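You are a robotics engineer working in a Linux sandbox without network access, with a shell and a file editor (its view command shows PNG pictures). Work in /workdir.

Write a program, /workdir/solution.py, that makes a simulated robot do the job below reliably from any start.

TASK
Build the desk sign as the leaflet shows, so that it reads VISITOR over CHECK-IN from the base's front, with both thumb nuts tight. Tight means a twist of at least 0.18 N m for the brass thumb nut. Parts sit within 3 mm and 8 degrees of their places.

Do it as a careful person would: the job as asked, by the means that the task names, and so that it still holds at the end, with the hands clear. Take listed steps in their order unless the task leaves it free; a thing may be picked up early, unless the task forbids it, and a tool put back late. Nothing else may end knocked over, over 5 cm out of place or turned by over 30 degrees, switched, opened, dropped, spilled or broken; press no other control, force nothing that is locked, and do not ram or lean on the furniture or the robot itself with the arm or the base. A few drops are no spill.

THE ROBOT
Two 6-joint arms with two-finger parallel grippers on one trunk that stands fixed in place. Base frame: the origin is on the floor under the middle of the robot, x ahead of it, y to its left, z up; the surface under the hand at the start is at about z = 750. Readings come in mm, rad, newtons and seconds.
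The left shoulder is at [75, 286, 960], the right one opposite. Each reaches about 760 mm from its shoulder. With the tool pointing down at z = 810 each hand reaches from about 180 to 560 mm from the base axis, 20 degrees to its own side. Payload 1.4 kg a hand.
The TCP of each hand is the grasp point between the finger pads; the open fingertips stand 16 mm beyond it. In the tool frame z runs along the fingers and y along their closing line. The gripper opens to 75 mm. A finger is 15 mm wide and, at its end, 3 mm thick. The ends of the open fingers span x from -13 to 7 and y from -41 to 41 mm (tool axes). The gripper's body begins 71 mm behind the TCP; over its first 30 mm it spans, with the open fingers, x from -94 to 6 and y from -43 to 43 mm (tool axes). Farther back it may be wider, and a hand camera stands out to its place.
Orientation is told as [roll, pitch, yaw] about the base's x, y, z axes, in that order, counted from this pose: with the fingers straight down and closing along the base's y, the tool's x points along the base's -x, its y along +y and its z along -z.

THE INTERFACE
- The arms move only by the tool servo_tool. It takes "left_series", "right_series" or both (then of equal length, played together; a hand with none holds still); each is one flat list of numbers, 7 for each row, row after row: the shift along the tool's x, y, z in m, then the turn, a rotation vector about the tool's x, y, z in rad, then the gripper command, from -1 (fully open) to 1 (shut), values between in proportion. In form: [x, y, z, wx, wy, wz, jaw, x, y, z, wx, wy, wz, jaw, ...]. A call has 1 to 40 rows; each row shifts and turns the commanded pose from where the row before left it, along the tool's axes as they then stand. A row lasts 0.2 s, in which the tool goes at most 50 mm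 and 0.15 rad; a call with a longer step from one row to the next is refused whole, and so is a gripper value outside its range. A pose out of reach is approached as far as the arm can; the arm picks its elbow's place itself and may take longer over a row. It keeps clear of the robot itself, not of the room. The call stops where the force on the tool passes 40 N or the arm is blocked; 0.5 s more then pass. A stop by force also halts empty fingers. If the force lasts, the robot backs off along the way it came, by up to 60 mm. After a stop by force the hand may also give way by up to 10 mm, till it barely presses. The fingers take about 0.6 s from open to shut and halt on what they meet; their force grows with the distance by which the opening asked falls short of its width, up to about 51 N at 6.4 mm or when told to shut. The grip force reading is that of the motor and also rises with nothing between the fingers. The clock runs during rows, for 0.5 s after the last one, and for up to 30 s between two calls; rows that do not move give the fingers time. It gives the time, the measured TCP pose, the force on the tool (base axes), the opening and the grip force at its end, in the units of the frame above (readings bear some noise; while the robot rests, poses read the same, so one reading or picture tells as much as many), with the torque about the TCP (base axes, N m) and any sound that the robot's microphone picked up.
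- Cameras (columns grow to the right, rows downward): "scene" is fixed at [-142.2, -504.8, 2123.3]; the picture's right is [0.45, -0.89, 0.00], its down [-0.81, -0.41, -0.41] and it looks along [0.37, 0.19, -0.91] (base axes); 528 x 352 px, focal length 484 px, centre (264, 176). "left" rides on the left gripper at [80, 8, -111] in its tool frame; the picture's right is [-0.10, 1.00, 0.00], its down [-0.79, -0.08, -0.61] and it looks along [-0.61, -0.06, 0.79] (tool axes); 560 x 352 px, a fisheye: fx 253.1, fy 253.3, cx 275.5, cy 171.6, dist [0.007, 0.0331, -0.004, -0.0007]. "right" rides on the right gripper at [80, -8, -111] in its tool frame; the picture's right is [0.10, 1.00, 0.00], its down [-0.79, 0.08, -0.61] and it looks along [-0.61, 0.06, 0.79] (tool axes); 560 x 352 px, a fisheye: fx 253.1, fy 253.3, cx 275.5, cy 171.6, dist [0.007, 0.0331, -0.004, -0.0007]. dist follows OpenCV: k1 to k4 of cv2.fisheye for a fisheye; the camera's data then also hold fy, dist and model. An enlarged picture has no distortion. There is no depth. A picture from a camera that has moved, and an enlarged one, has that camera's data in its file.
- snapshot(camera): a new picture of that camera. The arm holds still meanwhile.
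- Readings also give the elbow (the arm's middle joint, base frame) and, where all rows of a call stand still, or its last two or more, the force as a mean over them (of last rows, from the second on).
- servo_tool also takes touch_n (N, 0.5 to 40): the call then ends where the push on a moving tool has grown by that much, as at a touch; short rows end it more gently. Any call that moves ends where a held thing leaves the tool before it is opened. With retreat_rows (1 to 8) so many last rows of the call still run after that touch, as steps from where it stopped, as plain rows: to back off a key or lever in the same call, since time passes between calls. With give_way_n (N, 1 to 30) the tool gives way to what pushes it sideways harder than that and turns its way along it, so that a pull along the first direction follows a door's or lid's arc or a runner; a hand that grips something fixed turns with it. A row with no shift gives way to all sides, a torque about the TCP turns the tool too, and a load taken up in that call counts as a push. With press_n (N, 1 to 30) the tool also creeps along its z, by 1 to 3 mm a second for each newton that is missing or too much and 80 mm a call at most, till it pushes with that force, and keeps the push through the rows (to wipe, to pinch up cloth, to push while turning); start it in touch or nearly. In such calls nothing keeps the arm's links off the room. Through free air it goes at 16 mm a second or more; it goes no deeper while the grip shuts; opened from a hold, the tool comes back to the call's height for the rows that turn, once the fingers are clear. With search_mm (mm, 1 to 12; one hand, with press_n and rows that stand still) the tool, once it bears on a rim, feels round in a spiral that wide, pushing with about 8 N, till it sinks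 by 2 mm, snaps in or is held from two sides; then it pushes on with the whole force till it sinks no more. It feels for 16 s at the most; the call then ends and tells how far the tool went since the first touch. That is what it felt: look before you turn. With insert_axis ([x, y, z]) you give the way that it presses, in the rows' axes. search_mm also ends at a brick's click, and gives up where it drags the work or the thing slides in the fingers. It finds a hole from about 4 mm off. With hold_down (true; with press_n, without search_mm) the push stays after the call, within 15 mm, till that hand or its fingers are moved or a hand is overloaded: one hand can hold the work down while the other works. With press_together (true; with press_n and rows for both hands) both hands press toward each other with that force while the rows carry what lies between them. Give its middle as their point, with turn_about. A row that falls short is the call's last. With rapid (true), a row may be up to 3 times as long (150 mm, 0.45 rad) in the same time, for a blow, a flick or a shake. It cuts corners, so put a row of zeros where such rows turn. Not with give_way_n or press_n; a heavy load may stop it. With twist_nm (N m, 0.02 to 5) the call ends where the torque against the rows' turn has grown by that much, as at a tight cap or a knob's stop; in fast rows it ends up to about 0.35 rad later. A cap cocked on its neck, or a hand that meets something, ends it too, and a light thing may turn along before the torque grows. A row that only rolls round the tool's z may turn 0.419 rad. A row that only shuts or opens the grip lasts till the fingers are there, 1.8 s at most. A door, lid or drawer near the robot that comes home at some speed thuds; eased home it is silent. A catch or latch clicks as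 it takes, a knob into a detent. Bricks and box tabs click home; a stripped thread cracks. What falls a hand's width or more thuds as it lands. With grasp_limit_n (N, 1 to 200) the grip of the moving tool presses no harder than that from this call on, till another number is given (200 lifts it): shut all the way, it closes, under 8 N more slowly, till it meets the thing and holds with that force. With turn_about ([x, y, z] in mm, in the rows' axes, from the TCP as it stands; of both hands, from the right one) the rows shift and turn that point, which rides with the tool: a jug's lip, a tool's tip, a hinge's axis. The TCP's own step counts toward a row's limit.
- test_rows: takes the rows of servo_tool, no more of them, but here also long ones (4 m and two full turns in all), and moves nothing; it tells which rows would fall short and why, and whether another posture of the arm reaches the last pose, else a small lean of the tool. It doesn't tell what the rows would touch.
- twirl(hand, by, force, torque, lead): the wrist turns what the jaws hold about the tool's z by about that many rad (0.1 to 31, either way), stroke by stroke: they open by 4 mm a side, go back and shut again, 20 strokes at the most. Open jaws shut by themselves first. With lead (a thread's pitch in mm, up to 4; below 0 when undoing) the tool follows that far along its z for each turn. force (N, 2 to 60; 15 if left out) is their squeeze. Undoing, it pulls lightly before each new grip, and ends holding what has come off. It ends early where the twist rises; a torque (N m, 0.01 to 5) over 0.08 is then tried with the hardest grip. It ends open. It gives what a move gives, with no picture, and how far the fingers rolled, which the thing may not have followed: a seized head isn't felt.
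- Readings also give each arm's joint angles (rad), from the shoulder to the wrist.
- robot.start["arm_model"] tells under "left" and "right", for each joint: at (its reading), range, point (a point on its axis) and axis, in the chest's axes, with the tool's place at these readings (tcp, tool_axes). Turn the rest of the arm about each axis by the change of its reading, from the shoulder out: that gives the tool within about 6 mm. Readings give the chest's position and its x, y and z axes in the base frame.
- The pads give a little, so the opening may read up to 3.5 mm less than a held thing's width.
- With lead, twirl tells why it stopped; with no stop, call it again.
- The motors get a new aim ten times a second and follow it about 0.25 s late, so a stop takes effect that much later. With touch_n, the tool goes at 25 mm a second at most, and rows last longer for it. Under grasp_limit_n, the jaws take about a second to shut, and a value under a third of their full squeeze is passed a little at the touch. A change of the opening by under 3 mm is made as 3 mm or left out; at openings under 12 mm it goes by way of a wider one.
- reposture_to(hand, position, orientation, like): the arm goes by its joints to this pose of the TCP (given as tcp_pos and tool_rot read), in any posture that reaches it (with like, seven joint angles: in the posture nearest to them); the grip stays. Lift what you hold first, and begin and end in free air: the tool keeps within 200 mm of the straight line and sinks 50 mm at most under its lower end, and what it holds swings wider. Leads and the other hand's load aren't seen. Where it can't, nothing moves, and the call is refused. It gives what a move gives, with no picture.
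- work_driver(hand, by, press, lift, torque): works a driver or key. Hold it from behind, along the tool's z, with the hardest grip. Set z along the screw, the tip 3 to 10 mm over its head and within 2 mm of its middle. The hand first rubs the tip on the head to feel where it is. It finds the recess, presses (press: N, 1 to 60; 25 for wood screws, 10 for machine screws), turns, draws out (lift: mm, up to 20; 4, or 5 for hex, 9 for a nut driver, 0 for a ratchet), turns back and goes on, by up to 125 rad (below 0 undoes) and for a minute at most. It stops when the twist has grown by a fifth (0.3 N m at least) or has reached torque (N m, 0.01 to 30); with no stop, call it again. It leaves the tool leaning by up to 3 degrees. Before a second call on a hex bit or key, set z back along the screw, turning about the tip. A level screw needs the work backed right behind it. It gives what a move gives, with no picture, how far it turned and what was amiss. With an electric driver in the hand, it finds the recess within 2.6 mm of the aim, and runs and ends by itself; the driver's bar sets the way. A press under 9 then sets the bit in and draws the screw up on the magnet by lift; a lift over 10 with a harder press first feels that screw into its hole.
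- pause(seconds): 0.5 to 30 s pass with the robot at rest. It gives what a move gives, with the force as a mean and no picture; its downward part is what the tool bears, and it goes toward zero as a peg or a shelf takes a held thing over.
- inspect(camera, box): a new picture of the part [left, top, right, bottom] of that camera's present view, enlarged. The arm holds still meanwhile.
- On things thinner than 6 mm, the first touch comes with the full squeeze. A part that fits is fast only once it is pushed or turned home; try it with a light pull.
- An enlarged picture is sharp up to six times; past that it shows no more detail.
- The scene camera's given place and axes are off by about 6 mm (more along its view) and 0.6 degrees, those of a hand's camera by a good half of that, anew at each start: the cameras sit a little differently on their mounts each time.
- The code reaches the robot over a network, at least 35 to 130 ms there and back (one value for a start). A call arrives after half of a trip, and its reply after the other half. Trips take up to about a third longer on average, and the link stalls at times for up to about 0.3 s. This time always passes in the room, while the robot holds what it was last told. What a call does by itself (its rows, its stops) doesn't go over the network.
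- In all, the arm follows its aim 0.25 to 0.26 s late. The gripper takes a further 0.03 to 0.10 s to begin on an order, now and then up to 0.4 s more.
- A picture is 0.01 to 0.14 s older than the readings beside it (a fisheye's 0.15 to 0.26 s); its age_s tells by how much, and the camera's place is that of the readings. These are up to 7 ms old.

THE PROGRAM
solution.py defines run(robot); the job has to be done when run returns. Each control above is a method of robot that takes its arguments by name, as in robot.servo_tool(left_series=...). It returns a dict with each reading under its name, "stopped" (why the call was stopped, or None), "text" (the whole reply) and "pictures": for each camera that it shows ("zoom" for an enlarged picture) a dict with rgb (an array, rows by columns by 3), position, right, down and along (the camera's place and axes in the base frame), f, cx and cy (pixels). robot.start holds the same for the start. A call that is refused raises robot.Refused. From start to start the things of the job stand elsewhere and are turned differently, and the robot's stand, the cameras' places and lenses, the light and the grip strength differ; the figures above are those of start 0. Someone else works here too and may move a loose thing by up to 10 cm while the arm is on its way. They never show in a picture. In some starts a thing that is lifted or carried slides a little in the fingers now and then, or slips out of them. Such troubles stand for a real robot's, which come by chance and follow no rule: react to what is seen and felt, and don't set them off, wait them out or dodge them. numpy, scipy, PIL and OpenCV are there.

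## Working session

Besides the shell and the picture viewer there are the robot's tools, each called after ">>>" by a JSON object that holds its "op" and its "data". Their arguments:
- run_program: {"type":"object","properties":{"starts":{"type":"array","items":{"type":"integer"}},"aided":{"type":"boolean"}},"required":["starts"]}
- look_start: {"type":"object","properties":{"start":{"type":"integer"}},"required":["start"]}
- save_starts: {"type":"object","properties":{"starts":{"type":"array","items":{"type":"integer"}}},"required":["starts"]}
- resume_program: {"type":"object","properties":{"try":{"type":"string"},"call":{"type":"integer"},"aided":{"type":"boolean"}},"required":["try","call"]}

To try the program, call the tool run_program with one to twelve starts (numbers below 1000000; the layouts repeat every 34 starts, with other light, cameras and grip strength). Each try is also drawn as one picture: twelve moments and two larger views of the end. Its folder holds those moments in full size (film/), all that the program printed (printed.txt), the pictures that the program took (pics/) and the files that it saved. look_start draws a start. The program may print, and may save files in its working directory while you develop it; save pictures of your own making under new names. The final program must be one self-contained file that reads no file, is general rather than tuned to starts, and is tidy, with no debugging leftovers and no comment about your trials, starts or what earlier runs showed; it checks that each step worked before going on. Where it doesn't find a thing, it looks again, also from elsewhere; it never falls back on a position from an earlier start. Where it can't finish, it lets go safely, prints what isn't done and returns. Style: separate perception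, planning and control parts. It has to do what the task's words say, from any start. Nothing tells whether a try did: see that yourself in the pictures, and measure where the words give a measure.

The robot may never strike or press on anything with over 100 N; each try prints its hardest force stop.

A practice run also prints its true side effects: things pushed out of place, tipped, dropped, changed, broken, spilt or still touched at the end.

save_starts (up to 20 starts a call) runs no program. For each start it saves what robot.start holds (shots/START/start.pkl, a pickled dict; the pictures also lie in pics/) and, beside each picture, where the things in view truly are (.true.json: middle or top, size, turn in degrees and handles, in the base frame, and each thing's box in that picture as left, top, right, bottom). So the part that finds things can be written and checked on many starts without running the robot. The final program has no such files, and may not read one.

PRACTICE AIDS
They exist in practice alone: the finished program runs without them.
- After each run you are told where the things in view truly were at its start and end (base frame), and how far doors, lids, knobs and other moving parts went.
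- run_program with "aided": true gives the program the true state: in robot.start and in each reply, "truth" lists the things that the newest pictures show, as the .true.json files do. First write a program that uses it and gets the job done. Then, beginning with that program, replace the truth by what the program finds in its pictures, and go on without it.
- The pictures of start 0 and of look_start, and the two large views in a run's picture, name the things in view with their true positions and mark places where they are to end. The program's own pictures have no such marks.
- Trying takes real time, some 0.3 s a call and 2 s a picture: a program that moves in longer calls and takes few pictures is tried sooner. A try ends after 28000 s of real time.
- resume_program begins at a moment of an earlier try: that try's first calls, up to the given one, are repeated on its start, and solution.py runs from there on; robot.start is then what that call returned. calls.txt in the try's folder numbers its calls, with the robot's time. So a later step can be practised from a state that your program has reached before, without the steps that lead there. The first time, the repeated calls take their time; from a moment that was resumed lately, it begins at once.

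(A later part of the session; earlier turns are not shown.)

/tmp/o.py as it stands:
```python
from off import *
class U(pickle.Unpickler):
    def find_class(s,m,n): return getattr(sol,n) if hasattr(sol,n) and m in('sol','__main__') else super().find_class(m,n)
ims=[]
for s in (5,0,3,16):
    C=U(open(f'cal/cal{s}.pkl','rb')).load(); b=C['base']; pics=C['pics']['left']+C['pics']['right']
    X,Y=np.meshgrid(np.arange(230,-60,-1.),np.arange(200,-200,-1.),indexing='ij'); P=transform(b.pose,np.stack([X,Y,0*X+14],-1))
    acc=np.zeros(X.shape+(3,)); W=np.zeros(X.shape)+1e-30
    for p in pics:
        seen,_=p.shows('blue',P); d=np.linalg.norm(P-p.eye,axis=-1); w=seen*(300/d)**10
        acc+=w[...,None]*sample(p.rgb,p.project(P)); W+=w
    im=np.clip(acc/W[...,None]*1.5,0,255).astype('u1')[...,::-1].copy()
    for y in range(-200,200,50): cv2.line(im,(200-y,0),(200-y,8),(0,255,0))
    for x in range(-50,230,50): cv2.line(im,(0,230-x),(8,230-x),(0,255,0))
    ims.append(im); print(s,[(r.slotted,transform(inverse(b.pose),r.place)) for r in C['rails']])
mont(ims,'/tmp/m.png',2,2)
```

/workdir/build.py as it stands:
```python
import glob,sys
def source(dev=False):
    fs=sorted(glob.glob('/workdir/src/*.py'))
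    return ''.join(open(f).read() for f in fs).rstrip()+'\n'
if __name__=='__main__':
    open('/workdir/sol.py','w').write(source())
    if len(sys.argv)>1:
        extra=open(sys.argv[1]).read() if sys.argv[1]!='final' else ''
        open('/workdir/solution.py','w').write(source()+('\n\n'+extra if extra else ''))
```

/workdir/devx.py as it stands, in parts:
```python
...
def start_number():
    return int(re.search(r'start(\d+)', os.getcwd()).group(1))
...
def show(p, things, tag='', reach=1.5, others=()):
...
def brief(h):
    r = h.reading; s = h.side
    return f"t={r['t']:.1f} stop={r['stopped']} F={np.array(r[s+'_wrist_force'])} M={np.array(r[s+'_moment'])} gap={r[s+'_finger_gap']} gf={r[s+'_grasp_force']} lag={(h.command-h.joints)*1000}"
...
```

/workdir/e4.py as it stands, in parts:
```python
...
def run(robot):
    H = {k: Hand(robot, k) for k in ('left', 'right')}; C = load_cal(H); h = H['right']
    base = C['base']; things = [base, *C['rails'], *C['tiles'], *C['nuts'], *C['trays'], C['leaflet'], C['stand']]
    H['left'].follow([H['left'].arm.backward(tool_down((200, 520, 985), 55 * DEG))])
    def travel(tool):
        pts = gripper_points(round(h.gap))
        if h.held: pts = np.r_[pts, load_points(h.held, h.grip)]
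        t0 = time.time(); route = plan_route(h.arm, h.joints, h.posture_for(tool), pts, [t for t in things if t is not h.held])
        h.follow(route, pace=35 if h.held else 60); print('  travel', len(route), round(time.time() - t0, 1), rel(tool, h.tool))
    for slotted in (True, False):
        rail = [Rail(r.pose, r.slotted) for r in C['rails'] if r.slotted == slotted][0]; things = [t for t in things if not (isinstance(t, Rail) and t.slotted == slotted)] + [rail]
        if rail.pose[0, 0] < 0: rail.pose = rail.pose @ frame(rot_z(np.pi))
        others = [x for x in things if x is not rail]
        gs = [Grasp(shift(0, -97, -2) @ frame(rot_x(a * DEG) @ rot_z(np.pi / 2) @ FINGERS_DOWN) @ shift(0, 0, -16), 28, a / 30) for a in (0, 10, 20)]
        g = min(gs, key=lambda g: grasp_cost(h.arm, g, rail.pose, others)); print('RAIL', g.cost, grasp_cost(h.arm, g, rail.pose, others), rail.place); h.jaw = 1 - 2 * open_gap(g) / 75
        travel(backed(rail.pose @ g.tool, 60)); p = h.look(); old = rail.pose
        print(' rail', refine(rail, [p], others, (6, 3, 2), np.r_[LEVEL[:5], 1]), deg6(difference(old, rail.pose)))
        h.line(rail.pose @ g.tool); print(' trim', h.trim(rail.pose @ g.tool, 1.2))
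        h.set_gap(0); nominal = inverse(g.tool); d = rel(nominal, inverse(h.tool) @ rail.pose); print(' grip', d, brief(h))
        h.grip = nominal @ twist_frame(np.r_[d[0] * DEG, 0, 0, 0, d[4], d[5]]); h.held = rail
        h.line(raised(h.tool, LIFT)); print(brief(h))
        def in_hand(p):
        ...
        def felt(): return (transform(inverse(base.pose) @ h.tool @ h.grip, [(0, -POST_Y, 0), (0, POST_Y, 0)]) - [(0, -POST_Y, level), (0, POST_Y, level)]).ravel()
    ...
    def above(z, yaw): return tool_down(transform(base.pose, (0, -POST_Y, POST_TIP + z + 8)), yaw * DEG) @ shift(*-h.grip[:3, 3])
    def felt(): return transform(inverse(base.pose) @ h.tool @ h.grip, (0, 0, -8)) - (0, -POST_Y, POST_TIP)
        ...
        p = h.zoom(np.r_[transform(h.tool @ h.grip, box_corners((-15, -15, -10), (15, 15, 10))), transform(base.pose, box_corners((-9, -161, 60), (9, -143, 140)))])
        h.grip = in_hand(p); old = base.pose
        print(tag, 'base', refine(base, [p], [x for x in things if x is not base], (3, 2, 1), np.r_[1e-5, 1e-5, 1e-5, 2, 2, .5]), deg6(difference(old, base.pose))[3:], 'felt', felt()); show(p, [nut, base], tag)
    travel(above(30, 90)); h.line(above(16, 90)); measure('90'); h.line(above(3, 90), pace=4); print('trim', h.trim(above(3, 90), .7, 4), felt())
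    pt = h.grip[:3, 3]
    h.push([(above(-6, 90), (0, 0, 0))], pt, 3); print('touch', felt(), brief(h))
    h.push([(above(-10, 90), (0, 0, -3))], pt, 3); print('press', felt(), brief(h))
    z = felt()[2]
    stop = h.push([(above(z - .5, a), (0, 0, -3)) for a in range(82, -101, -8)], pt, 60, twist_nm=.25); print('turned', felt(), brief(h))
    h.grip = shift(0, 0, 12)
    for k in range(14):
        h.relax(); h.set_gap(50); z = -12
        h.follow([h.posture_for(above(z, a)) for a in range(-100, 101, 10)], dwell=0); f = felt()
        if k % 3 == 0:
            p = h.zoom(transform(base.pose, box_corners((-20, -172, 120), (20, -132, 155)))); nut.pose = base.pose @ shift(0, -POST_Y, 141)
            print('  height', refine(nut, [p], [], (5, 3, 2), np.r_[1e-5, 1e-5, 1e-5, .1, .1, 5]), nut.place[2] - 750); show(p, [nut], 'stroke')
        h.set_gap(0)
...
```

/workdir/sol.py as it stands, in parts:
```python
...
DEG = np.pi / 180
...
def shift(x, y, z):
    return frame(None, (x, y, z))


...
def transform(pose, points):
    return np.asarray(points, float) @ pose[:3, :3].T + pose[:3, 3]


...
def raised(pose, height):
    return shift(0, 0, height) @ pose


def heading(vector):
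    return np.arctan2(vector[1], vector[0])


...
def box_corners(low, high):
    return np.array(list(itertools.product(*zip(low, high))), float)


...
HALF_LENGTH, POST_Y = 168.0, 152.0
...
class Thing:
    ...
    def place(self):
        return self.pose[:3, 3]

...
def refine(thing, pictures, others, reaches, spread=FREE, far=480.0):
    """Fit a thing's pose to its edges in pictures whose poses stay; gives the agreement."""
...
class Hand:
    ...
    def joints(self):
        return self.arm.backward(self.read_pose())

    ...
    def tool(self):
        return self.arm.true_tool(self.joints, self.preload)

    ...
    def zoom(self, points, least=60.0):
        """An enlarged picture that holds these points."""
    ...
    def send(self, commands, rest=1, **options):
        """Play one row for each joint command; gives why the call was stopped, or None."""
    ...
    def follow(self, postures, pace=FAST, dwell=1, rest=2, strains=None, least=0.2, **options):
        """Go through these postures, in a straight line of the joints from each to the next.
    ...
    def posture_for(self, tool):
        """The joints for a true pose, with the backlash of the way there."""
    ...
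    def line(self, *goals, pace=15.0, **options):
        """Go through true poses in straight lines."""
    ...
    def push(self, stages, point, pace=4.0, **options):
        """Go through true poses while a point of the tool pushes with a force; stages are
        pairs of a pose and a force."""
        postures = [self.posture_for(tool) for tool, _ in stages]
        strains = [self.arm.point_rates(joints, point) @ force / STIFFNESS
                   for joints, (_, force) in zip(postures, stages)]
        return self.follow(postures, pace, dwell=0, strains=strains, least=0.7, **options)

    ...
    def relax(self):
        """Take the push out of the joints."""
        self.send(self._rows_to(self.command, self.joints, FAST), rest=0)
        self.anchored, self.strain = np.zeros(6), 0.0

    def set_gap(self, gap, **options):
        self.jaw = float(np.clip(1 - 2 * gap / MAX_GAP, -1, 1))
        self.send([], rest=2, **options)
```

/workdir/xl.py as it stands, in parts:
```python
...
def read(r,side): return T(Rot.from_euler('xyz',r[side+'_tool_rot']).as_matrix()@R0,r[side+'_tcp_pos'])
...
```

View /tmp/m.png

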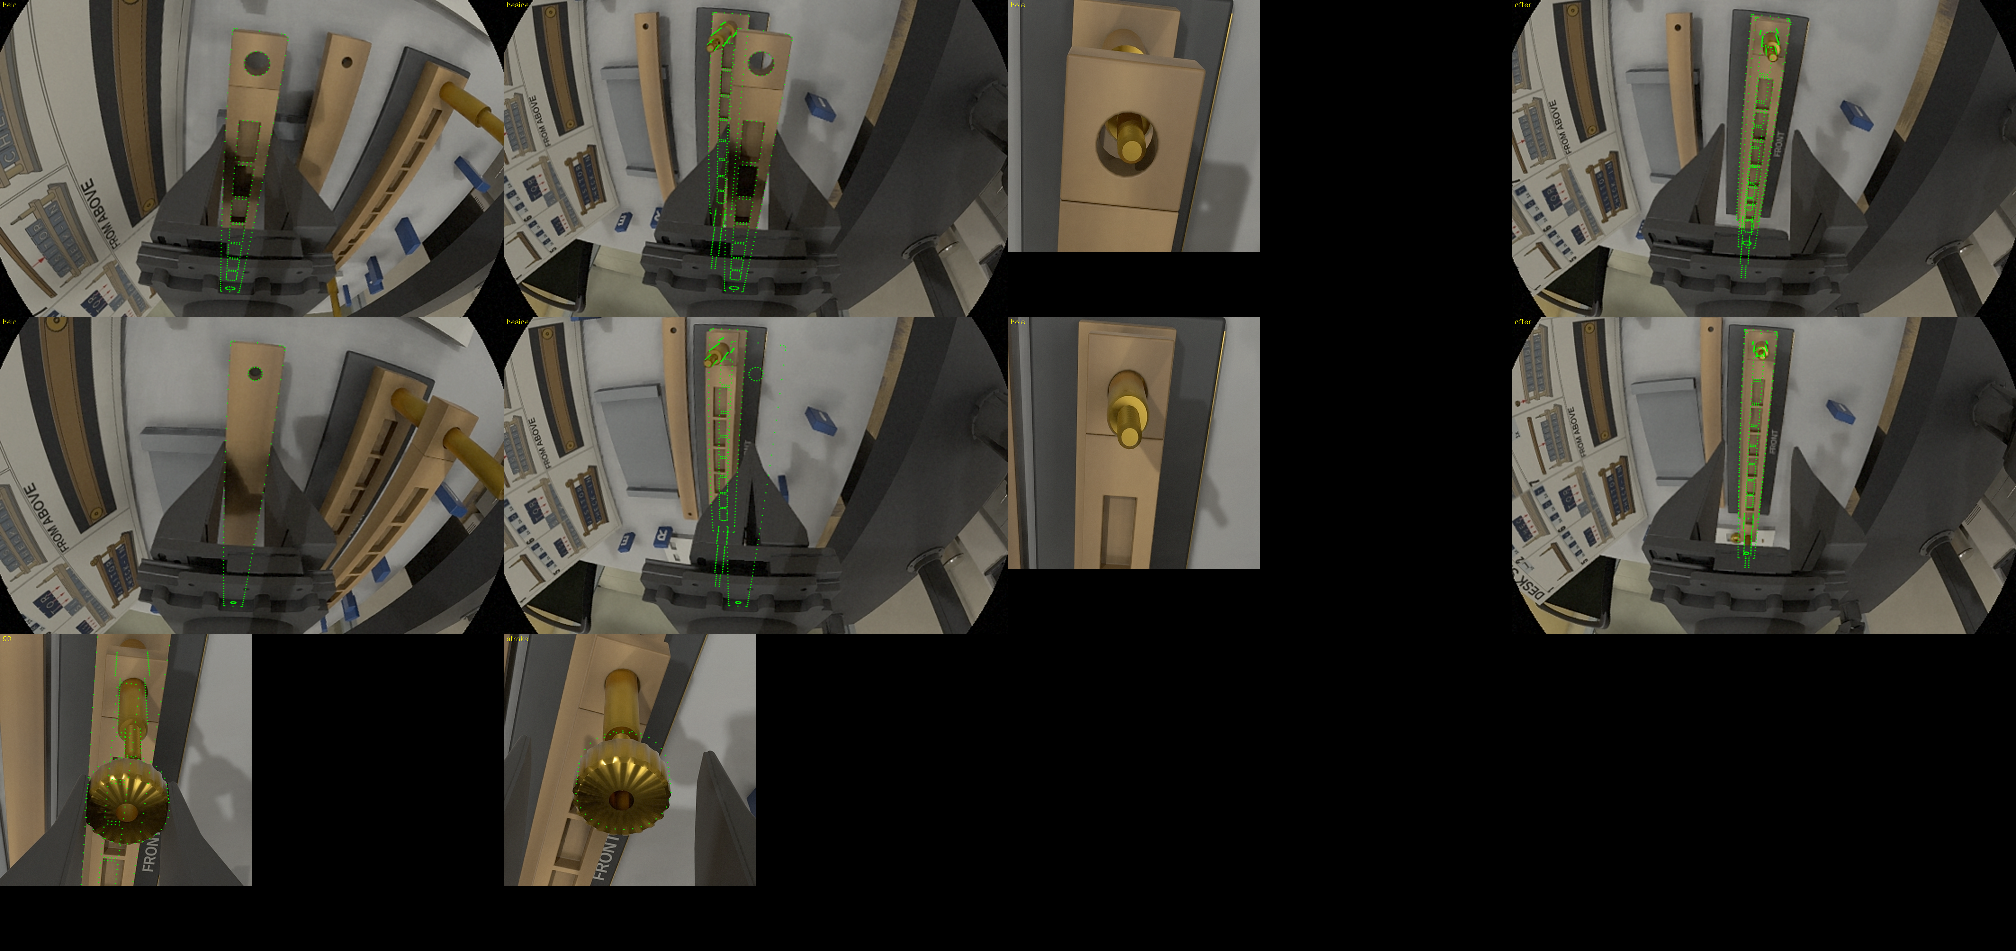

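```bash
cd /workdir; cp /tmp/o.py o.py; python o.py
```

```text
5 [(False, array([94.34,  0.17, 13.86])), (True, array([156.54,   0.18,  13.93]))]
0 [(False, array([93.47,  3.21, 14.19])), (True, array([155.9 ,   0.83,  14.  ]))]
3 [(False, array([95.6 , 19.59, 13.79])), (True, array([157.82,  17.23,  13.79]))]
16 [(False, array([93.82, -1.14, 13.77])), (True, array([156.09,   1.28,  13.76]))]
```

View /tmp/m.png

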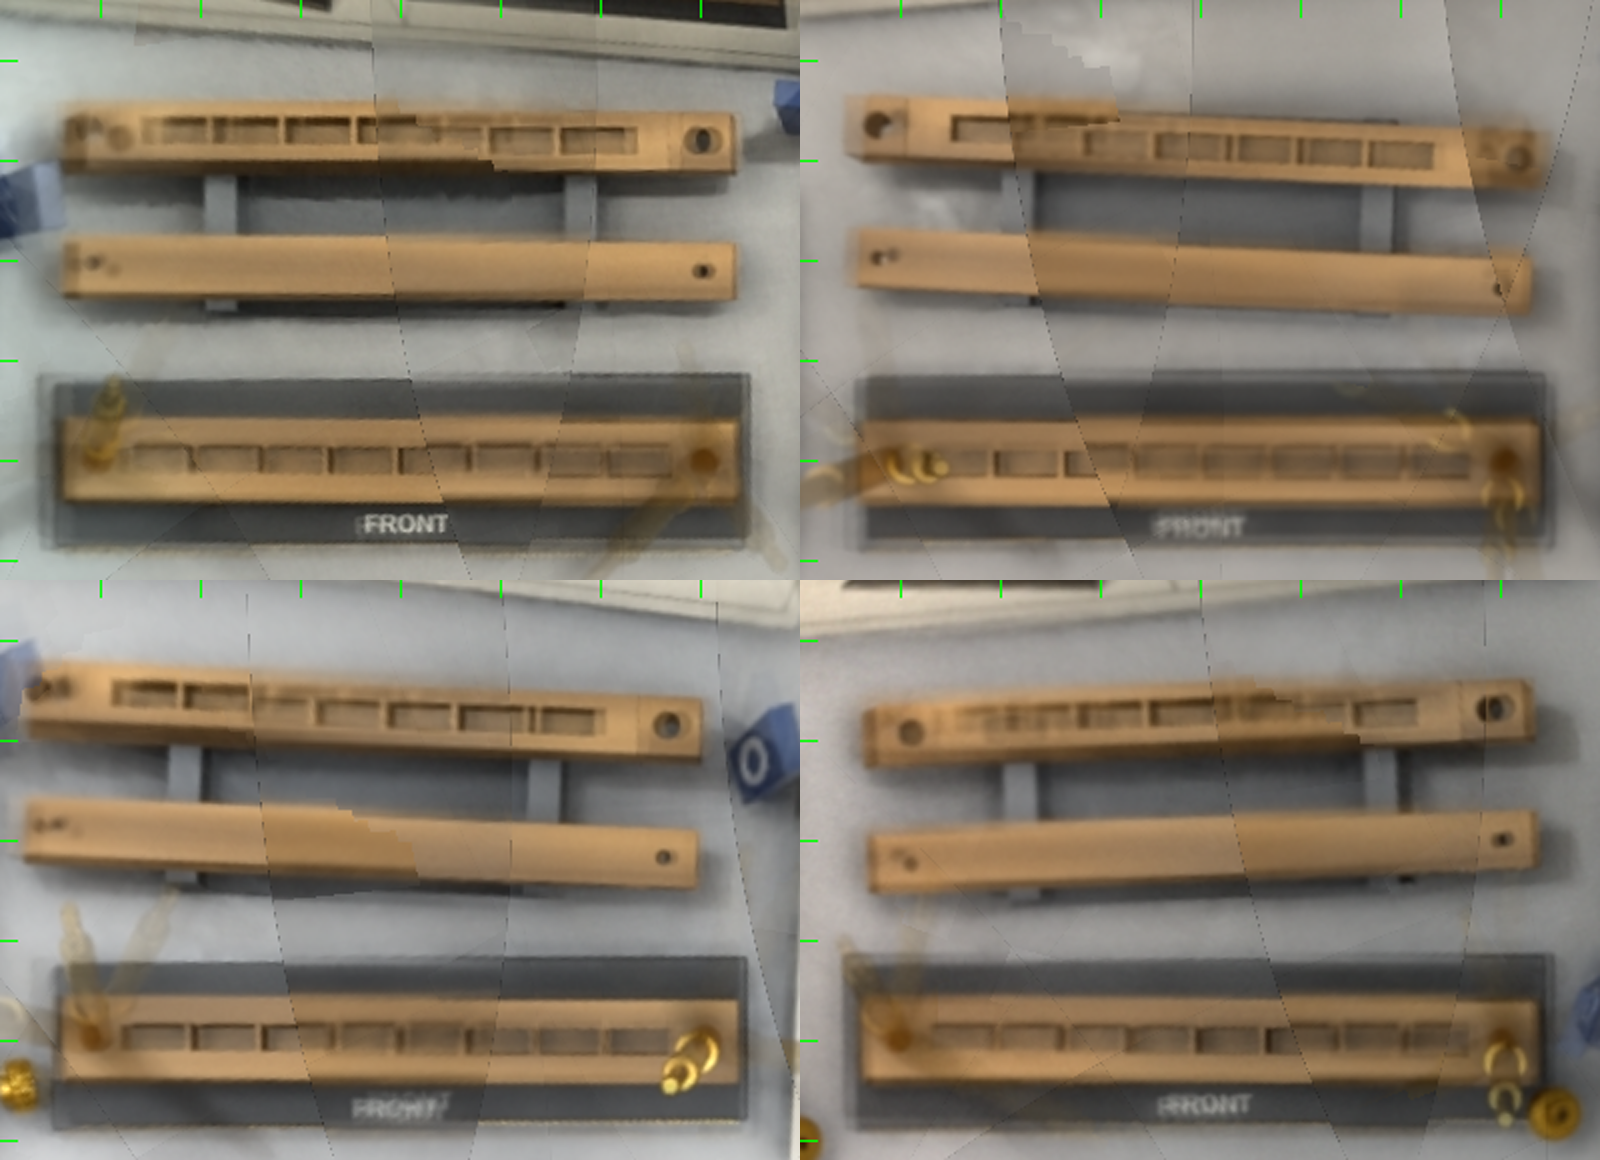

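```bash
cd /workdir; python - <<'E'
s=open('e4.py').read()
s=s.replace("for slotted in (True, False):","for slotted in (False,):").replace("shift(0, -97, -2)","shift(0, -115, -6)")
a=s.index("    stop = h.push([(above(z - .5, a)"); 
s=s[:a]+'''    h.push([(above(z - .5, a), (0, 0, -3)) for a in range(82, -101, -8)], pt, 60); print('turned', felt(), brief(h))
    h.relax(); h.push([(above(z + 2, -100), (0, 0, 4))], pt, 3); print('pull', felt(), brief(h)); h.line(above(z, -100))
    h.grip = shift(0, 0, 12); z = -11
    for k in range(22):
        h.relax(); h.set_gap(50)
        h.follow([h.posture_for(above(z, a)) for a in range(-100, 101, 8)], dwell=0); f = felt()
        if k % 4 == 0:
            p = h.zoom(transform(base.pose, box_corners((-20, -172, 120), (20, -132, 155)))); nut.pose = base.pose @ shift(0, -POST_Y, 141)
            print('  height', refine(nut, [p], [], (5, 3, 2), np.r_[1e-5, 1e-5, 1e-5, .1, .1, 5]), nut.place[2] - 750); show(p, [nut], 'stroke')
        h.set_gap(0, grasp_limit_n=14)
        stop = h.push([(above(z, a), (0, 0, -1)) for a in range(92, -101, -8)], pt, 60); print('stroke', k, f, felt(), brief(h), round(h.joints[5], 2), re.findall('sound.*', h.reading['text']))
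        if h.reading['right_moment'][2] > .2: break
    h.relax(); h.set_gap(50); h.follow([h.posture_for(above(z, a)) for a in np.arange(-100, 31, 8)], dwell=0)
    p = h.zoom(transform(base.pose, box_corners((-20, -172, 120), (20, -132, 155)))); show(p, [], 'seated')
    h.set_gap(0, grasp_limit_n=200); yaw = heading(-h.tool[:3, 0]) / DEG; q = h.joints; start = h.tool
    for k in range(1, 13 if start_number() == 5 else 4):
        h.send([q + (0, 0, 0, 0, 0, .015 * k * (1 + k / 12))], rest=2); print('tighten', k, round(heading(-h.tool[:3, 0]) / DEG - yaw, 1), brief(h), re.findall('sound.*', h.reading['text']))
    h.relax(); h.set_gap(50); h.line(raised(h.tool, 50)); print(' ' * 3000)
'''
open('e4.py','w').write(s)
E
python build.py e4.py
```

```text
(no output)
```

>>> {"op": "run_program", "data": {"starts": [5,0]}}

```text
start 5: the program ran to its end; ended at 298 s after 115 calls; force stops 0; side effects: none; picture: runs/020_start5/film.png
truly, at the start (base frame, mm): slotted rail middle [516.0, -150.0, 771.0], turned -90.0 degrees; top rail middle [454.0, -150.0, 769.0], turned -90.0 degrees; letter c tile middle [244.0, 169.0, 774.0], turned -66.0 degrees; letter h tile middle [400.0, -449.0, 779.0], turned -93.0 degrees; letter e tile middle [584.0, 92.0, 774.0], turned 25.0 degrees; letter c tile middle [243.0, -409.0, 774.0], turned -49.0 degrees; letter k tile middle [516.0, -410.0, 774.0], turned -56.0 degrees; dash tile middle [217.0, 88.0, 774.0], turned 69.0 degrees; letter i tile middle [400.0, 150.0, 779.0], turned -90.0 degrees; letter n tile middle [267.0, -95.0, 774.0], turned -80.0 degrees; letter v tile middle [356.0, 311.0, 774.0], turned -171.0 degrees; letter i tile middle [472.0, -504.0, 779.0], turned -93.0 degrees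; letter s tile middle [475.0, 202.0, 779.0], turned -90.0 degrees; letter i tile middle [239.0, -220.0, 774.0], turned -13.0 degrees; letter t tile middle [256.0, 23.0, 774.0], turned -75.0 degrees; letter o tile middle [532.0, -356.0, 774.0], turned 85.0 degrees
truly, at the end (base frame, mm): slotted rail middle [516.0, -150.0, 771.0], turned -90.0 degrees; top rail middle [359.0, -150.0, 875.0], turned -90.0 degrees; letter c tile middle [244.0, 169.0, 774.0], turned -66.0 degrees; letter h tile middle [400.0, -449.0, 779.0], turned -93.0 degrees; letter e tile middle [584.0, 92.0, 774.0], turned 25.0 degrees; letter c tile middle [243.0, -409.0, 774.0], turned -49.0 degrees; letter k tile middle [516.0, -410.0, 774.0], turned -56.0 degrees; dash tile middle [217.0, 88.0, 774.0], turned 69.0 degrees; letter i tile middle [400.0, 150.0, 779.0], turned -90.0 degrees; letter n tile middle [267.0, -95.0, 774.0], turned -80.0 degrees; letter v tile middle [356.0, 311.0, 774.0], turned -171.0 degrees; letter i tile middle [472.0, -504.0, 779.0], turned -93.0 degrees; letter s tile middle [475.0, 202.0, 779.0], turned -90.0 degrees; letter i tile middle [239.0, -220.0, 774.0], turned -13.0 degrees; letter t tile middle [256.0, 23.0, 774.0], turned -75.0 degrees; letter o tile middle [532.0, -356.0, 774.0], turned 85.0 degrees

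start 0: the program ran to its end; ended at 454 s after 150 calls; force stops 0; side effects: none; picture: runs/020_start0/film.png
truly, at the start (base frame, mm): slotted rail middle [465.0, -249.0, 771.0], turned -92.0 degrees; top rail middle [403.0, -247.0, 769.0], turned -92.0 degrees; letter c tile middle [186.0, -86.0, 774.0], turned 82.0 degrees; letter h tile middle [357.0, -541.0, 779.0], turned -90.0 degrees; letter e tile middle [517.0, 153.0, 774.0], turned -179.0 degrees; letter c tile middle [271.0, -726.0, 774.0], turned -159.0 degrees; letter k tile middle [562.0, -603.0, 774.0], turned -175.0 degrees; dash tile middle [344.0, 164.0, 774.0], turned 169.0 degrees; letter i tile middle [350.0, 50.0, 779.0], turned -90.0 degrees; letter n tile middle [153.0, -597.0, 774.0], turned 66.0 degrees; letter v tile middle [287.0, 190.0, 774.0], turned -121.0 degrees; letter i tile middle [432.0, -593.0, 779.0], turned -90.0 degrees; letter s tile middle [425.0, 102.0, 779.0], turned -90.0 degrees; letter i tile middle [313.0, -691.0, 774.0], turned 169.0 degrees; letter t tile middle [218.0, 56.0, 774.0], turned -65.0 degrees; letter o tile middle [506.0, -478.0, 774.0], turned -56.0 degrees
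truly, at the end (base frame, mm): slotted rail middle [465.0, -250.0, 771.0], turned -92.0 degrees; top rail middle [311.0, -249.0, 875.0], turned -90.0 degrees; letter c tile middle [186.0, -86.0, 774.0], turned 82.0 degrees; letter h tile middle [357.0, -541.0, 779.0], turned -90.0 degrees; letter e tile middle [517.0, 153.0, 774.0], turned -179.0 degrees; letter c tile middle [271.0, -726.0, 774.0], turned -159.0 degrees; letter k tile middle [562.0, -603.0, 774.0], turned -175.0 degrees; dash tile middle [344.0, 164.0, 774.0], turned 169.0 degrees; letter i tile middle [350.0, 50.0, 779.0], turned -90.0 degrees; letter n tile middle [153.0, -597.0, 774.0], turned 66.0 degrees; letter v tile middle [287.0, 190.0, 774.0], turned -121.0 degrees; letter i tile middle [432.0, -593.0, 779.0], turned -90.0 degrees; letter s tile middle [425.0, 102.0, 779.0], turned -90.0 degrees; letter i tile middle [313.0, -691.0, 774.0], turned 169.0 degrees; letter t tile middle [218.0, 56.0, 774.0], turned -65.0 degrees; letter o tile middle [506.0, -478.0, 774.0], turned -56.0 degrees
```

```bash
cd /workdir; cat runs/020_start5/printed.txt | cut -c1-400 | sed 's/  */ /g; s/ stop=None//'; grep -v -e '^stroke [0-5] ' runs/020_start0/printed.txt | sed 's/  */ /g; s/ stop=None//; s/lag=.*//' | cut -c1-200
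```

```text
RAIL 0.0 0.9324111572565927 [ 455.71 -155.56 763.86]
 travel 2 2.9 [-0.23 -0.28 -0.32 -1.85 1.01 0.96]
 rail 0.9716346008785799 [ 0. -0. -0.04 0.66 -0.24 -1.62]
 trim 4.118015808767109
 grip [ 0.21 -0.46 0.36 2.03 0.81 3.53] t=17.0 F=[ 5.5 1.4 -0.1] M=[0.06 0.06 0.09] gap=27.2 gf=55.6 lag=[ 3.26 -14.66 11.11 -4.93 -8.79 6.84]
t=18.8 F=[-0.9 -1.3 -3.8] M=[-0.02 -0.03 0.02] gap=27.2 gf=56.4 lag=[ 3.69 -16.05 -15.43 9.99 -10.31 9.01]
 hand 0.97 [-0.42 0.05 -0.17 0.43 1.37 3.65]
 travel 2 5.7 [ 0.25 -0.32 0.26 1.95 0.96 -1.02]
 hand 0.73 [-0.53 0.07 -0.24 0.59 1.18 3.87]
 base 0.7376953218791984 [ 0. 0. -0.03 0.69 0.65 -0.43] [-31.02 -0.42 9.9 -30.96 -0.43 11.03]
 above [ 0.9 -0.39 5.79 -0. -0.42 9.99]
 near [ 0.53 1.06 0.22 -0.38 0.98 7.33] t=31.7 F=[1.9 2. 6.9] M=[-0.28 0.07 -0.08] gap=27.2 gf=55.8 lag=[-16.25 17.17 30.18 -27.33 26.03 -19.59]
 far [ 0.94 1.69 0.16 -0.17 1.67 -3.22] t=33.2 F=[ 0.1 -0.4 5.9] M=[0.3 0.11 0.08] gap=27.2 gf=55.3 lag=[ -0.62 29.38 23.68 -20.36 -5.64 7.45]
 swept [ 0.91 0.76 0.6 1.12 0.74 -2.82] t=36.6 F=[5.6 1.9 3.3] M=[-0.07 0.03 -0.11] gap=27.2 gf=55.8 lag=[ -0.66 -5.06 28.42 -6.11 13.35 -14.64]
 down [ -0.95 -1.26 -23.59 -0.62 -1.27 -26.08] t=38.6 F=[-0.5 1.1 4. ] M=[-0.18 -0.03 -0.07] gap=27.2 gf=56.1 lag=[ -4.15 16.02 14.27 -8.89 10.84 -10.6 ]
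 seated [ -1.04 -1.16 -23.92 -0.72 -1.17 -26.12] t=40.0 F=[-0.9 1.6 4.6] M=[-0.09 0.03 -0.05] gap=27.2 gf=56.0 lag=[ -4.67 23.94 21.57 -15.52 13.94 -12.16]
 check 0.8167641607230501 [-0.82 -0.47 0.14 0.21 -3.17 11.42]
 travel 3 3.0 [-0.54 0.12 0.22 0.05 1.25 1.82]
nut 0.3961279117558253 [ 0. 0. -0. 1.31 0.22 0.81]
 travel 3 4.5 [-0.23 -0.56 0.06 0.52 0.46 -2.24]
 hand 0.31 [ 1.74 -0.49 12.68] [-0. -0. -1.]
90 base 0.642734075073467 [-0.61 -0.01 0. ] felt [ 1.47 -2.11 15.44]
trim 0.6151032301653206 [-0.03 -0.61 2.66]
touch [-0.37 0.85 0.37] t=65.9 F=[3.1 0. 9.7] M=[0.03 0.05 0.05] gap=24.6 gf=55.4 lag=[ -1.14 24.91 30.48 -32.75 19.6 3.31]
press [-0.19 -0.61 -0.22] t=68.1 F=[ 1. 2.3 14.7] M=[-0.01 0.06 0. ] gap=24.6 gf=56.4 lag=[ -7.12 43.43 43.94 -42.79 32.34 4.39]
turned [ 0.22 -1.29 -7.28] t=74.4 F=[ 5.9 -1.6 0.5] M=[ 0.01 -0.05 0.09] gap=24.5 gf=56.0 lag=[ -1.4 -12.73 6.48 14.95 2.17 16.81]
pull [ 2.57 0.48 -4.34] t=77.5 F=[ 3.7 0.1 -10.7] M=[-0.05 -0.27 0.1 ] gap=24.5 gf=55.9 lag=[ -0.57 -45.99 -33.77 34.06 23.39 14.66]
 height 0.08730417119944188 141.68951431918663
stroke 0 [-2.19 0.51 10.94] [ 2.37 -4.06 8.75] t=98.9 F=[ 3.9 -1. 5.1] M=[-0.03 -0.03 0.09] gap=25.4 gf=10.0 lag=[-5.64 0.13 24.16 -5.42 5.59 16.52] 1.59 []
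stroke 1 [0.97 0.41 5.84] [ 2.96 -4.31 3.85] t=117.7 F=[ 5.2 -0.6 2.9] M=[-0.01 -0.06 0.09] gap=25.0 gf=8.3 lag=[ -4.99 -12.69 18.58 5.98 5.44 17.05] 1.59 []
stroke 2 [-0.22 0.11 4.53] [ 2.47 -4.42 3.35] t=136.9 F=[ 4.2 -0.6 -0.2] M=[-0.01 -0.11 0.09] gap=25.4 gf=13.4 lag=[ -4.97 -12.11 16.01 6.93 6.43 15.07] 1.59 []
stroke 3 [-0.82 -0.19 4.73] [ 2.56 -4.02 4.15] t=155.9 F=[ 5.1 -0.6 0.9] M=[-0.03 -0.06 0.08] gap=25.2 gf=10.4 lag=[ -5.73 -12.32 19.42 3.85 5.37 21.3 ] 1.59 []
 height 0.1442837524496984 138.93599038736215
stroke 4 [-0.82 0.61 4.73] [ 2.5 -4.46 4.15] t=174.7 F=[ 4.3 -0.4 0.6] M=[-0.04 -0.1 0.1 ] gap=24.8 gf=8.8 lag=[ -4.76 -18.16 26.42 -3.4 6.29 17.17] 1.59 []
stroke 5 [0.06 0.41 5.73] [ 2.65 -4.98 4.95] t=193.4 F=[4.7 0.1 1.2] M=[-0.02 -0.08 0.08] gap=25.3 gf=12.8 lag=[-2.06 -9.73 19.4 3.29 3.42 19.97] 1.59 []
stroke 6 [ 0.38 -0.19 4.53] [ 2.66 -3.92 3.45] t=212.6 F=[ 5.6 -0.2 0.7] M=[-0.06 -0.09 0.09] gap=25.1 gf=10.7 lag=[ -6.11 -13.48 17.84 6.58 5.38 20.92] 1.59 []
stroke 7 [-1.63 0.01 5.43] [ 2.4 -4.17 4.15] t=231.9 F=[ 3.8 -0.9 1. ] M=[-0.1 -0.13 0.08] gap=25.0 gf=9.8 lag=[ -6.23 -19.36 27.99 -5.82 7.25 15.67] 1.59 []
 height 0.1114386660985833 136.58364750965325
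stroke 8 [1.17 0.91 5.43] [ 2.2 -4.47 4.35] t=251.3 F=[ 4.6 -1.9 1.2] M=[-0.03 -0.14 0.12] gap=25.3 gf=13.7 lag=[ -4.59 -16.68 25.42 -4.31 6.28 22.36] 1.59 []
stroke 9 [-0.13 -0.59 5.13] [ 2.79 -2.46 4.1 ] t=270.8 F=[ 5.8 -0.4 1.4] M=[ 0.04 -0.01 0.28] gap=24.7 gf=15.5 lag=[ -7.22 -11.83 17.52 9.53 0.21 37.8 ] 1.57 []
tighten 1 0.1 t=280.6 F=[ 5.6 -0.9 0.2] M=[ 0.21 0.36 -0.03] gap=24.4 gf=56.1 lag=[ 1.3 0.14 0.23 0.88 2.73 15.54] []
tighten 2 -0.1 t=281.8 F=[ 3.3 -1.1 -0.8] M=[0.18 0.31 0.13] gap=24.4 gf=56.3 lag=[ 1.24 -0.01 0.43 0.83 2.73 32.23] []
tighten 3 -0.5 t=283.0 F=[ 2.2 -2. 0.3] M=[0.26 0.3 0.22] gap=24.4 gf=56.1 lag=[ 3.79 -0.4 0.95 -0.11 0.92 49.04] []
tighten 4 -1.3 t=284.2 F=[ 3.7 -3. 0.1] M=[0.45 0.41 0.25] gap=24.4 gf=55.7 lag=[ 1.61 -0.38 0.92 1.52 4.61 56.61] []
tighten 5 -2.5 t=285.3 F=[ 2.4 -2.3 -0.3] M=[0.39 0.41 0.3 ] gap=24.4 gf=55.9 lag=[ 2.67 0.3 -1.65 4.51 7.44 62.92] []
tighten 6 -4.1 t=286.5 F=[ 3.5 -1.9 0.2] M=[0.48 0.45 0.33] gap=24.4 gf=55.8 lag=[ 3.28 -0.26 -0.93 5.65 11.29 64.29] []
tighten 7 -5.5 t=287.7 F=[ 2.4 -3.3 0. ] M=[0.4 0.46 0.37] gap=24.4 gf=56.6 lag=[ 6.3 0.43 -1.47 6.9 9.78 74.56] []
tighten 8 -7.4 t=288.9 F=[ 2.3 -4.4 0.5] M=[0.46 0.41 0.42] gap=24.2 gf=55.8 lag=[ 6.13 -0.81 -0.05 7.35 16.02 75.15] []
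tighten 9 -9.5 t=290.1 F=[ 3.5 -3.8 0.1] M=[0.5 0.42 0.42] gap=24.2 gf=56.1 lag=[ 7.3 -0.46 -1. 8.82 21.08 75.59] []
tighten 10 -11.2 t=291.2 F=[ 4.2 -4.5 -0.1] M=[0.51 0.42 0.45] gap=24.2 gf=56.3 lag=[ 8.7 0.09 -1.43 11.09 24.71 85.75] []
tighten 11 -13.3 t=292.4 F=[ 4. -4.7 1.3] M=[0.56 0.43 0.49] gap=24.4 gf=56.0 lag=[11.38 -0.33 -0.58 12.49 27.58 92.69] []
tighten 12 -15.7 t=293.6 F=[ 2.6 -5.6 -0.5] M=[0.64 0.23 0.54] gap=24.4 gf=56.5 lag=[12.48 1.5 -2.29 12.4 33.97 96.55] []
 
RAIL 0.0 0.9386056528220019 [ 405.88 -257.44 764.19]
 travel 2 2.9 [-0.46 -0.35 -0.07 0.3 2.61 1.06]
 rail 0.9379827748220481 [-0. -0. -0.39 1.45 -2.22 -0.85]
 trim 0.5485236774012434
 grip [ 0.17 0.26 0.41 -1.15 0.39 0.61] t=14.1 F=[1.4 0.3 4.1] M=[0.03 0.08 0.06] gap=27.4 gf=50.9 
t=15.9 F=[-0.8 1.6 -3.2] M=[-0.12 -0.07 0.08] gap=27.4 gf=51.3 
 hand 0.92 [ 0.06 -0.1 0.64 -1.28 1.81 1.35]
 travel 2 6.7 [ 0.48 0.03 0.54 1.75 0.74 -0.93]
 hand 0.64 [ 0.14 -0.14 0.56 -1.19 1.87 1.41]
 base 0.7577428111965164 [-0. -0. -0.15 0.87 0.12 -0.97] [-32.69 -1.23 9.54 -31.74 -1.24 11.36]
 above [ 0.09 0.74 6.07 -0.01 0.7 10.93]
 near [-0.55 -0.45 -3.71 -0.77 -0.67 7.77] t=29.7 F=[1.1 1. 1.9] M=[-0.14 0.07 -0.11] gap=27.4 gf=51.3 
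 far [-1.17 -0.1 -6.37 -0.93 -0.1 -7.88] t=31.9 F=[ 0.6 -1.3 2. ] M=[0. 0.06 0.08] gap=27.4 gf=51.0 
 swept [-0.93 -0.4 -6.36 -0.76 -0.42 -9.09] t=34.9 F=[ 4.1 -1.6 -0.9] M=[ 0.01 0.01 -0.02] gap=27.4 gf=50.6 
 down [ -0.47 0.15 -21.54 -0.61 0.15 -21.47] t=37.0 F=[0.4 2.1 2.9] M=[-0.11 0.04 -0.02] gap=27.2 gf=51.1 
 seated [ -0.66 0.17 -22.62 -0.81 0.17 -21.94] t=38.6 F=[-2.8 1. 7.9] M=[ 0.09 -0.02 0.04] gap=27.2 gf=51.4 
 check 0.9015740009710422 [-0.67 -0.52 0.13 0.03 -1.16 4.99]
 travel 3 2.7 [-0.18 -0.02 0.15 -0.14 -0.2 0.87]
nut 0.3235904504058607 [-0. -0. 0. 0.33 -0.81 0.91]
 travel 2 5.4 [ 0.24 -0.21 0.26 0.23 1.34 0.31]
 hand 0.33 [ 0.7 0.32 12.65] [ 0. -0. -1.]
90 base 0.6928962990154113 [-0.06 -1.35 0.6 ] felt [-1.18 0.02 15.27]
trim 1.372390093020274 [-0.23 0.52 4.24]
touch [-0.96 0.61 -6.59] t=68.0 F=[0.9 0. 3.3] M=[-0.07 -0.37 0.04] gap=24.8 gf=51.1 
press [-1.25 0.55 -7.21] t=69.8 F=[-1.5 1.8 9.3] M=[-0.01 -0.54 0.01] gap=24.8 gf=51.3 
turned [-0.98 0.2 -7.94] t=76.8 F=[ 2.5 -2.4 2.7] M=[ 0.14 -0.54 0.02] gap=24.8 gf=50.5 
pull [-0.81 0.56 -7. ] t=79.7 F=[ 5.2 -2.7 -4.9] M=[ 0.02 -0.3 0.09] gap=24.8 gf=51.3 
 height 0.29099028969838425 143.84963031868347
 height 0.3135696711150531 141.35706713363004
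stroke 6 [0.14 1.58 5.87] [-1.13 -0.47 3.99] t=219.3 F=[ 3. -2.1 1.5] M=[ 0.02 -0.14 0.1 ] gap=24.8 gf=8.7 
stroke 7 [0.86 2.67 5.28] [-1.47 -1.18 4.53] t=238.8 F=[ 3.2 -1. 2.5] M=[ 0. -0.18 0.12] gap=25.4 gf=11.6 
 height 0.35239279116551797 139.54206259621958
stroke 8 [1.15 0.99 5.67] [-1.22 0.28 3.64] t=258.7 F=[ 4.2 -1. 2.5] M=[ 0.05 -0.23 0.06] gap=24.8 gf=14.2 
stroke 9 [0.96 1.4 4.76] [-1.22 -0.54 3.96] t=278.6 F=[ 4.1 -1.6 1.9] M=[ 0.02 -0.07 0.19] gap=25.2 gf=14.3 
stroke 10 [0.05 1.49 5.26] [ 13.99 -11.67 4.46] t=296.7 stop=stopped in row 24 (right hand): the held thing left the tool; the commanded pose is now the measured one F=[ 0. -0.1 -0.1] M=[-0.02 0. 0.01
stroke 11 [-0.94 3.46 4.86] [-0.35 8.12 4.1 ] t=318.9 F=[ 6.4 -0.2 0.1] M=[0.06 0. 0.18] gap=25.2 gf=13.4 
 height 0.29029898656772374 137.6227688233388
stroke 12 [0.36 0.38 5.48] [ -4.08 -16.47 2.6 ] t=339.0 F=[ 2. -4.1 1.7] M=[ 0.06 -0.06 0.09] gap=12.0 gf=1.4 
stroke 13 [0.45 3.68 4.76] [-1.13 -0.38 3.69] t=358.7 F=[ 3.9 -0.6 1.5] M=[ 0.03 -0.1 0.2 ] gap=25.2 gf=11.3 
stroke 14 [1.26 2.69 4.97] [-0.65 6.3 4.32] t=378.9 F=[ 4.7 -0.2 0.8] M=[ 0.15 -0.02 0.19] gap=25.2 gf=10.5 
stroke 15 [0.47 0.87 5.39] [-0.97 -1.73 4.16] t=398.6 F=[ 4.2 -1.8 1.1] M=[ 0.08 -0.06 0.2 ] gap=25.2 gf=9.2 
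 height 0.31483927989904753 137.99492875353553
stroke 16 [1.14 1.5 5.97] [-1.22 -1.26 3.47] t=418.2 F=[ 4.8 -1.8 1.5] M=[ 0.03 -0.12 0.2 ] gap=24.8 gf=11.6 
stroke 17 [1.25 1.69 5.87] [-1.22 0.03 3.18] t=437.7 F=[ 4.5 -1.6 1.6] M=[ 0.04 -0.11 0.22] gap=25.0 gf=9.4 
tighten 1 0.2 t=447.6 F=[ 2.8 -1.7 0.3] M=[0.1 0.17 0.06] gap=24.4 gf=50.9 
tighten 2 0.1 t=448.7 F=[ 0.6 -2.2 -0.1] M=[0.21 0.09 0.17] gap=24.4 gf=51.5 
tighten 3 -0.6 t=449.9 F=[-0.2 -3.2 0. ] M=[0.2 0.06 0.32] gap=24.4 gf=51.5 
 
```

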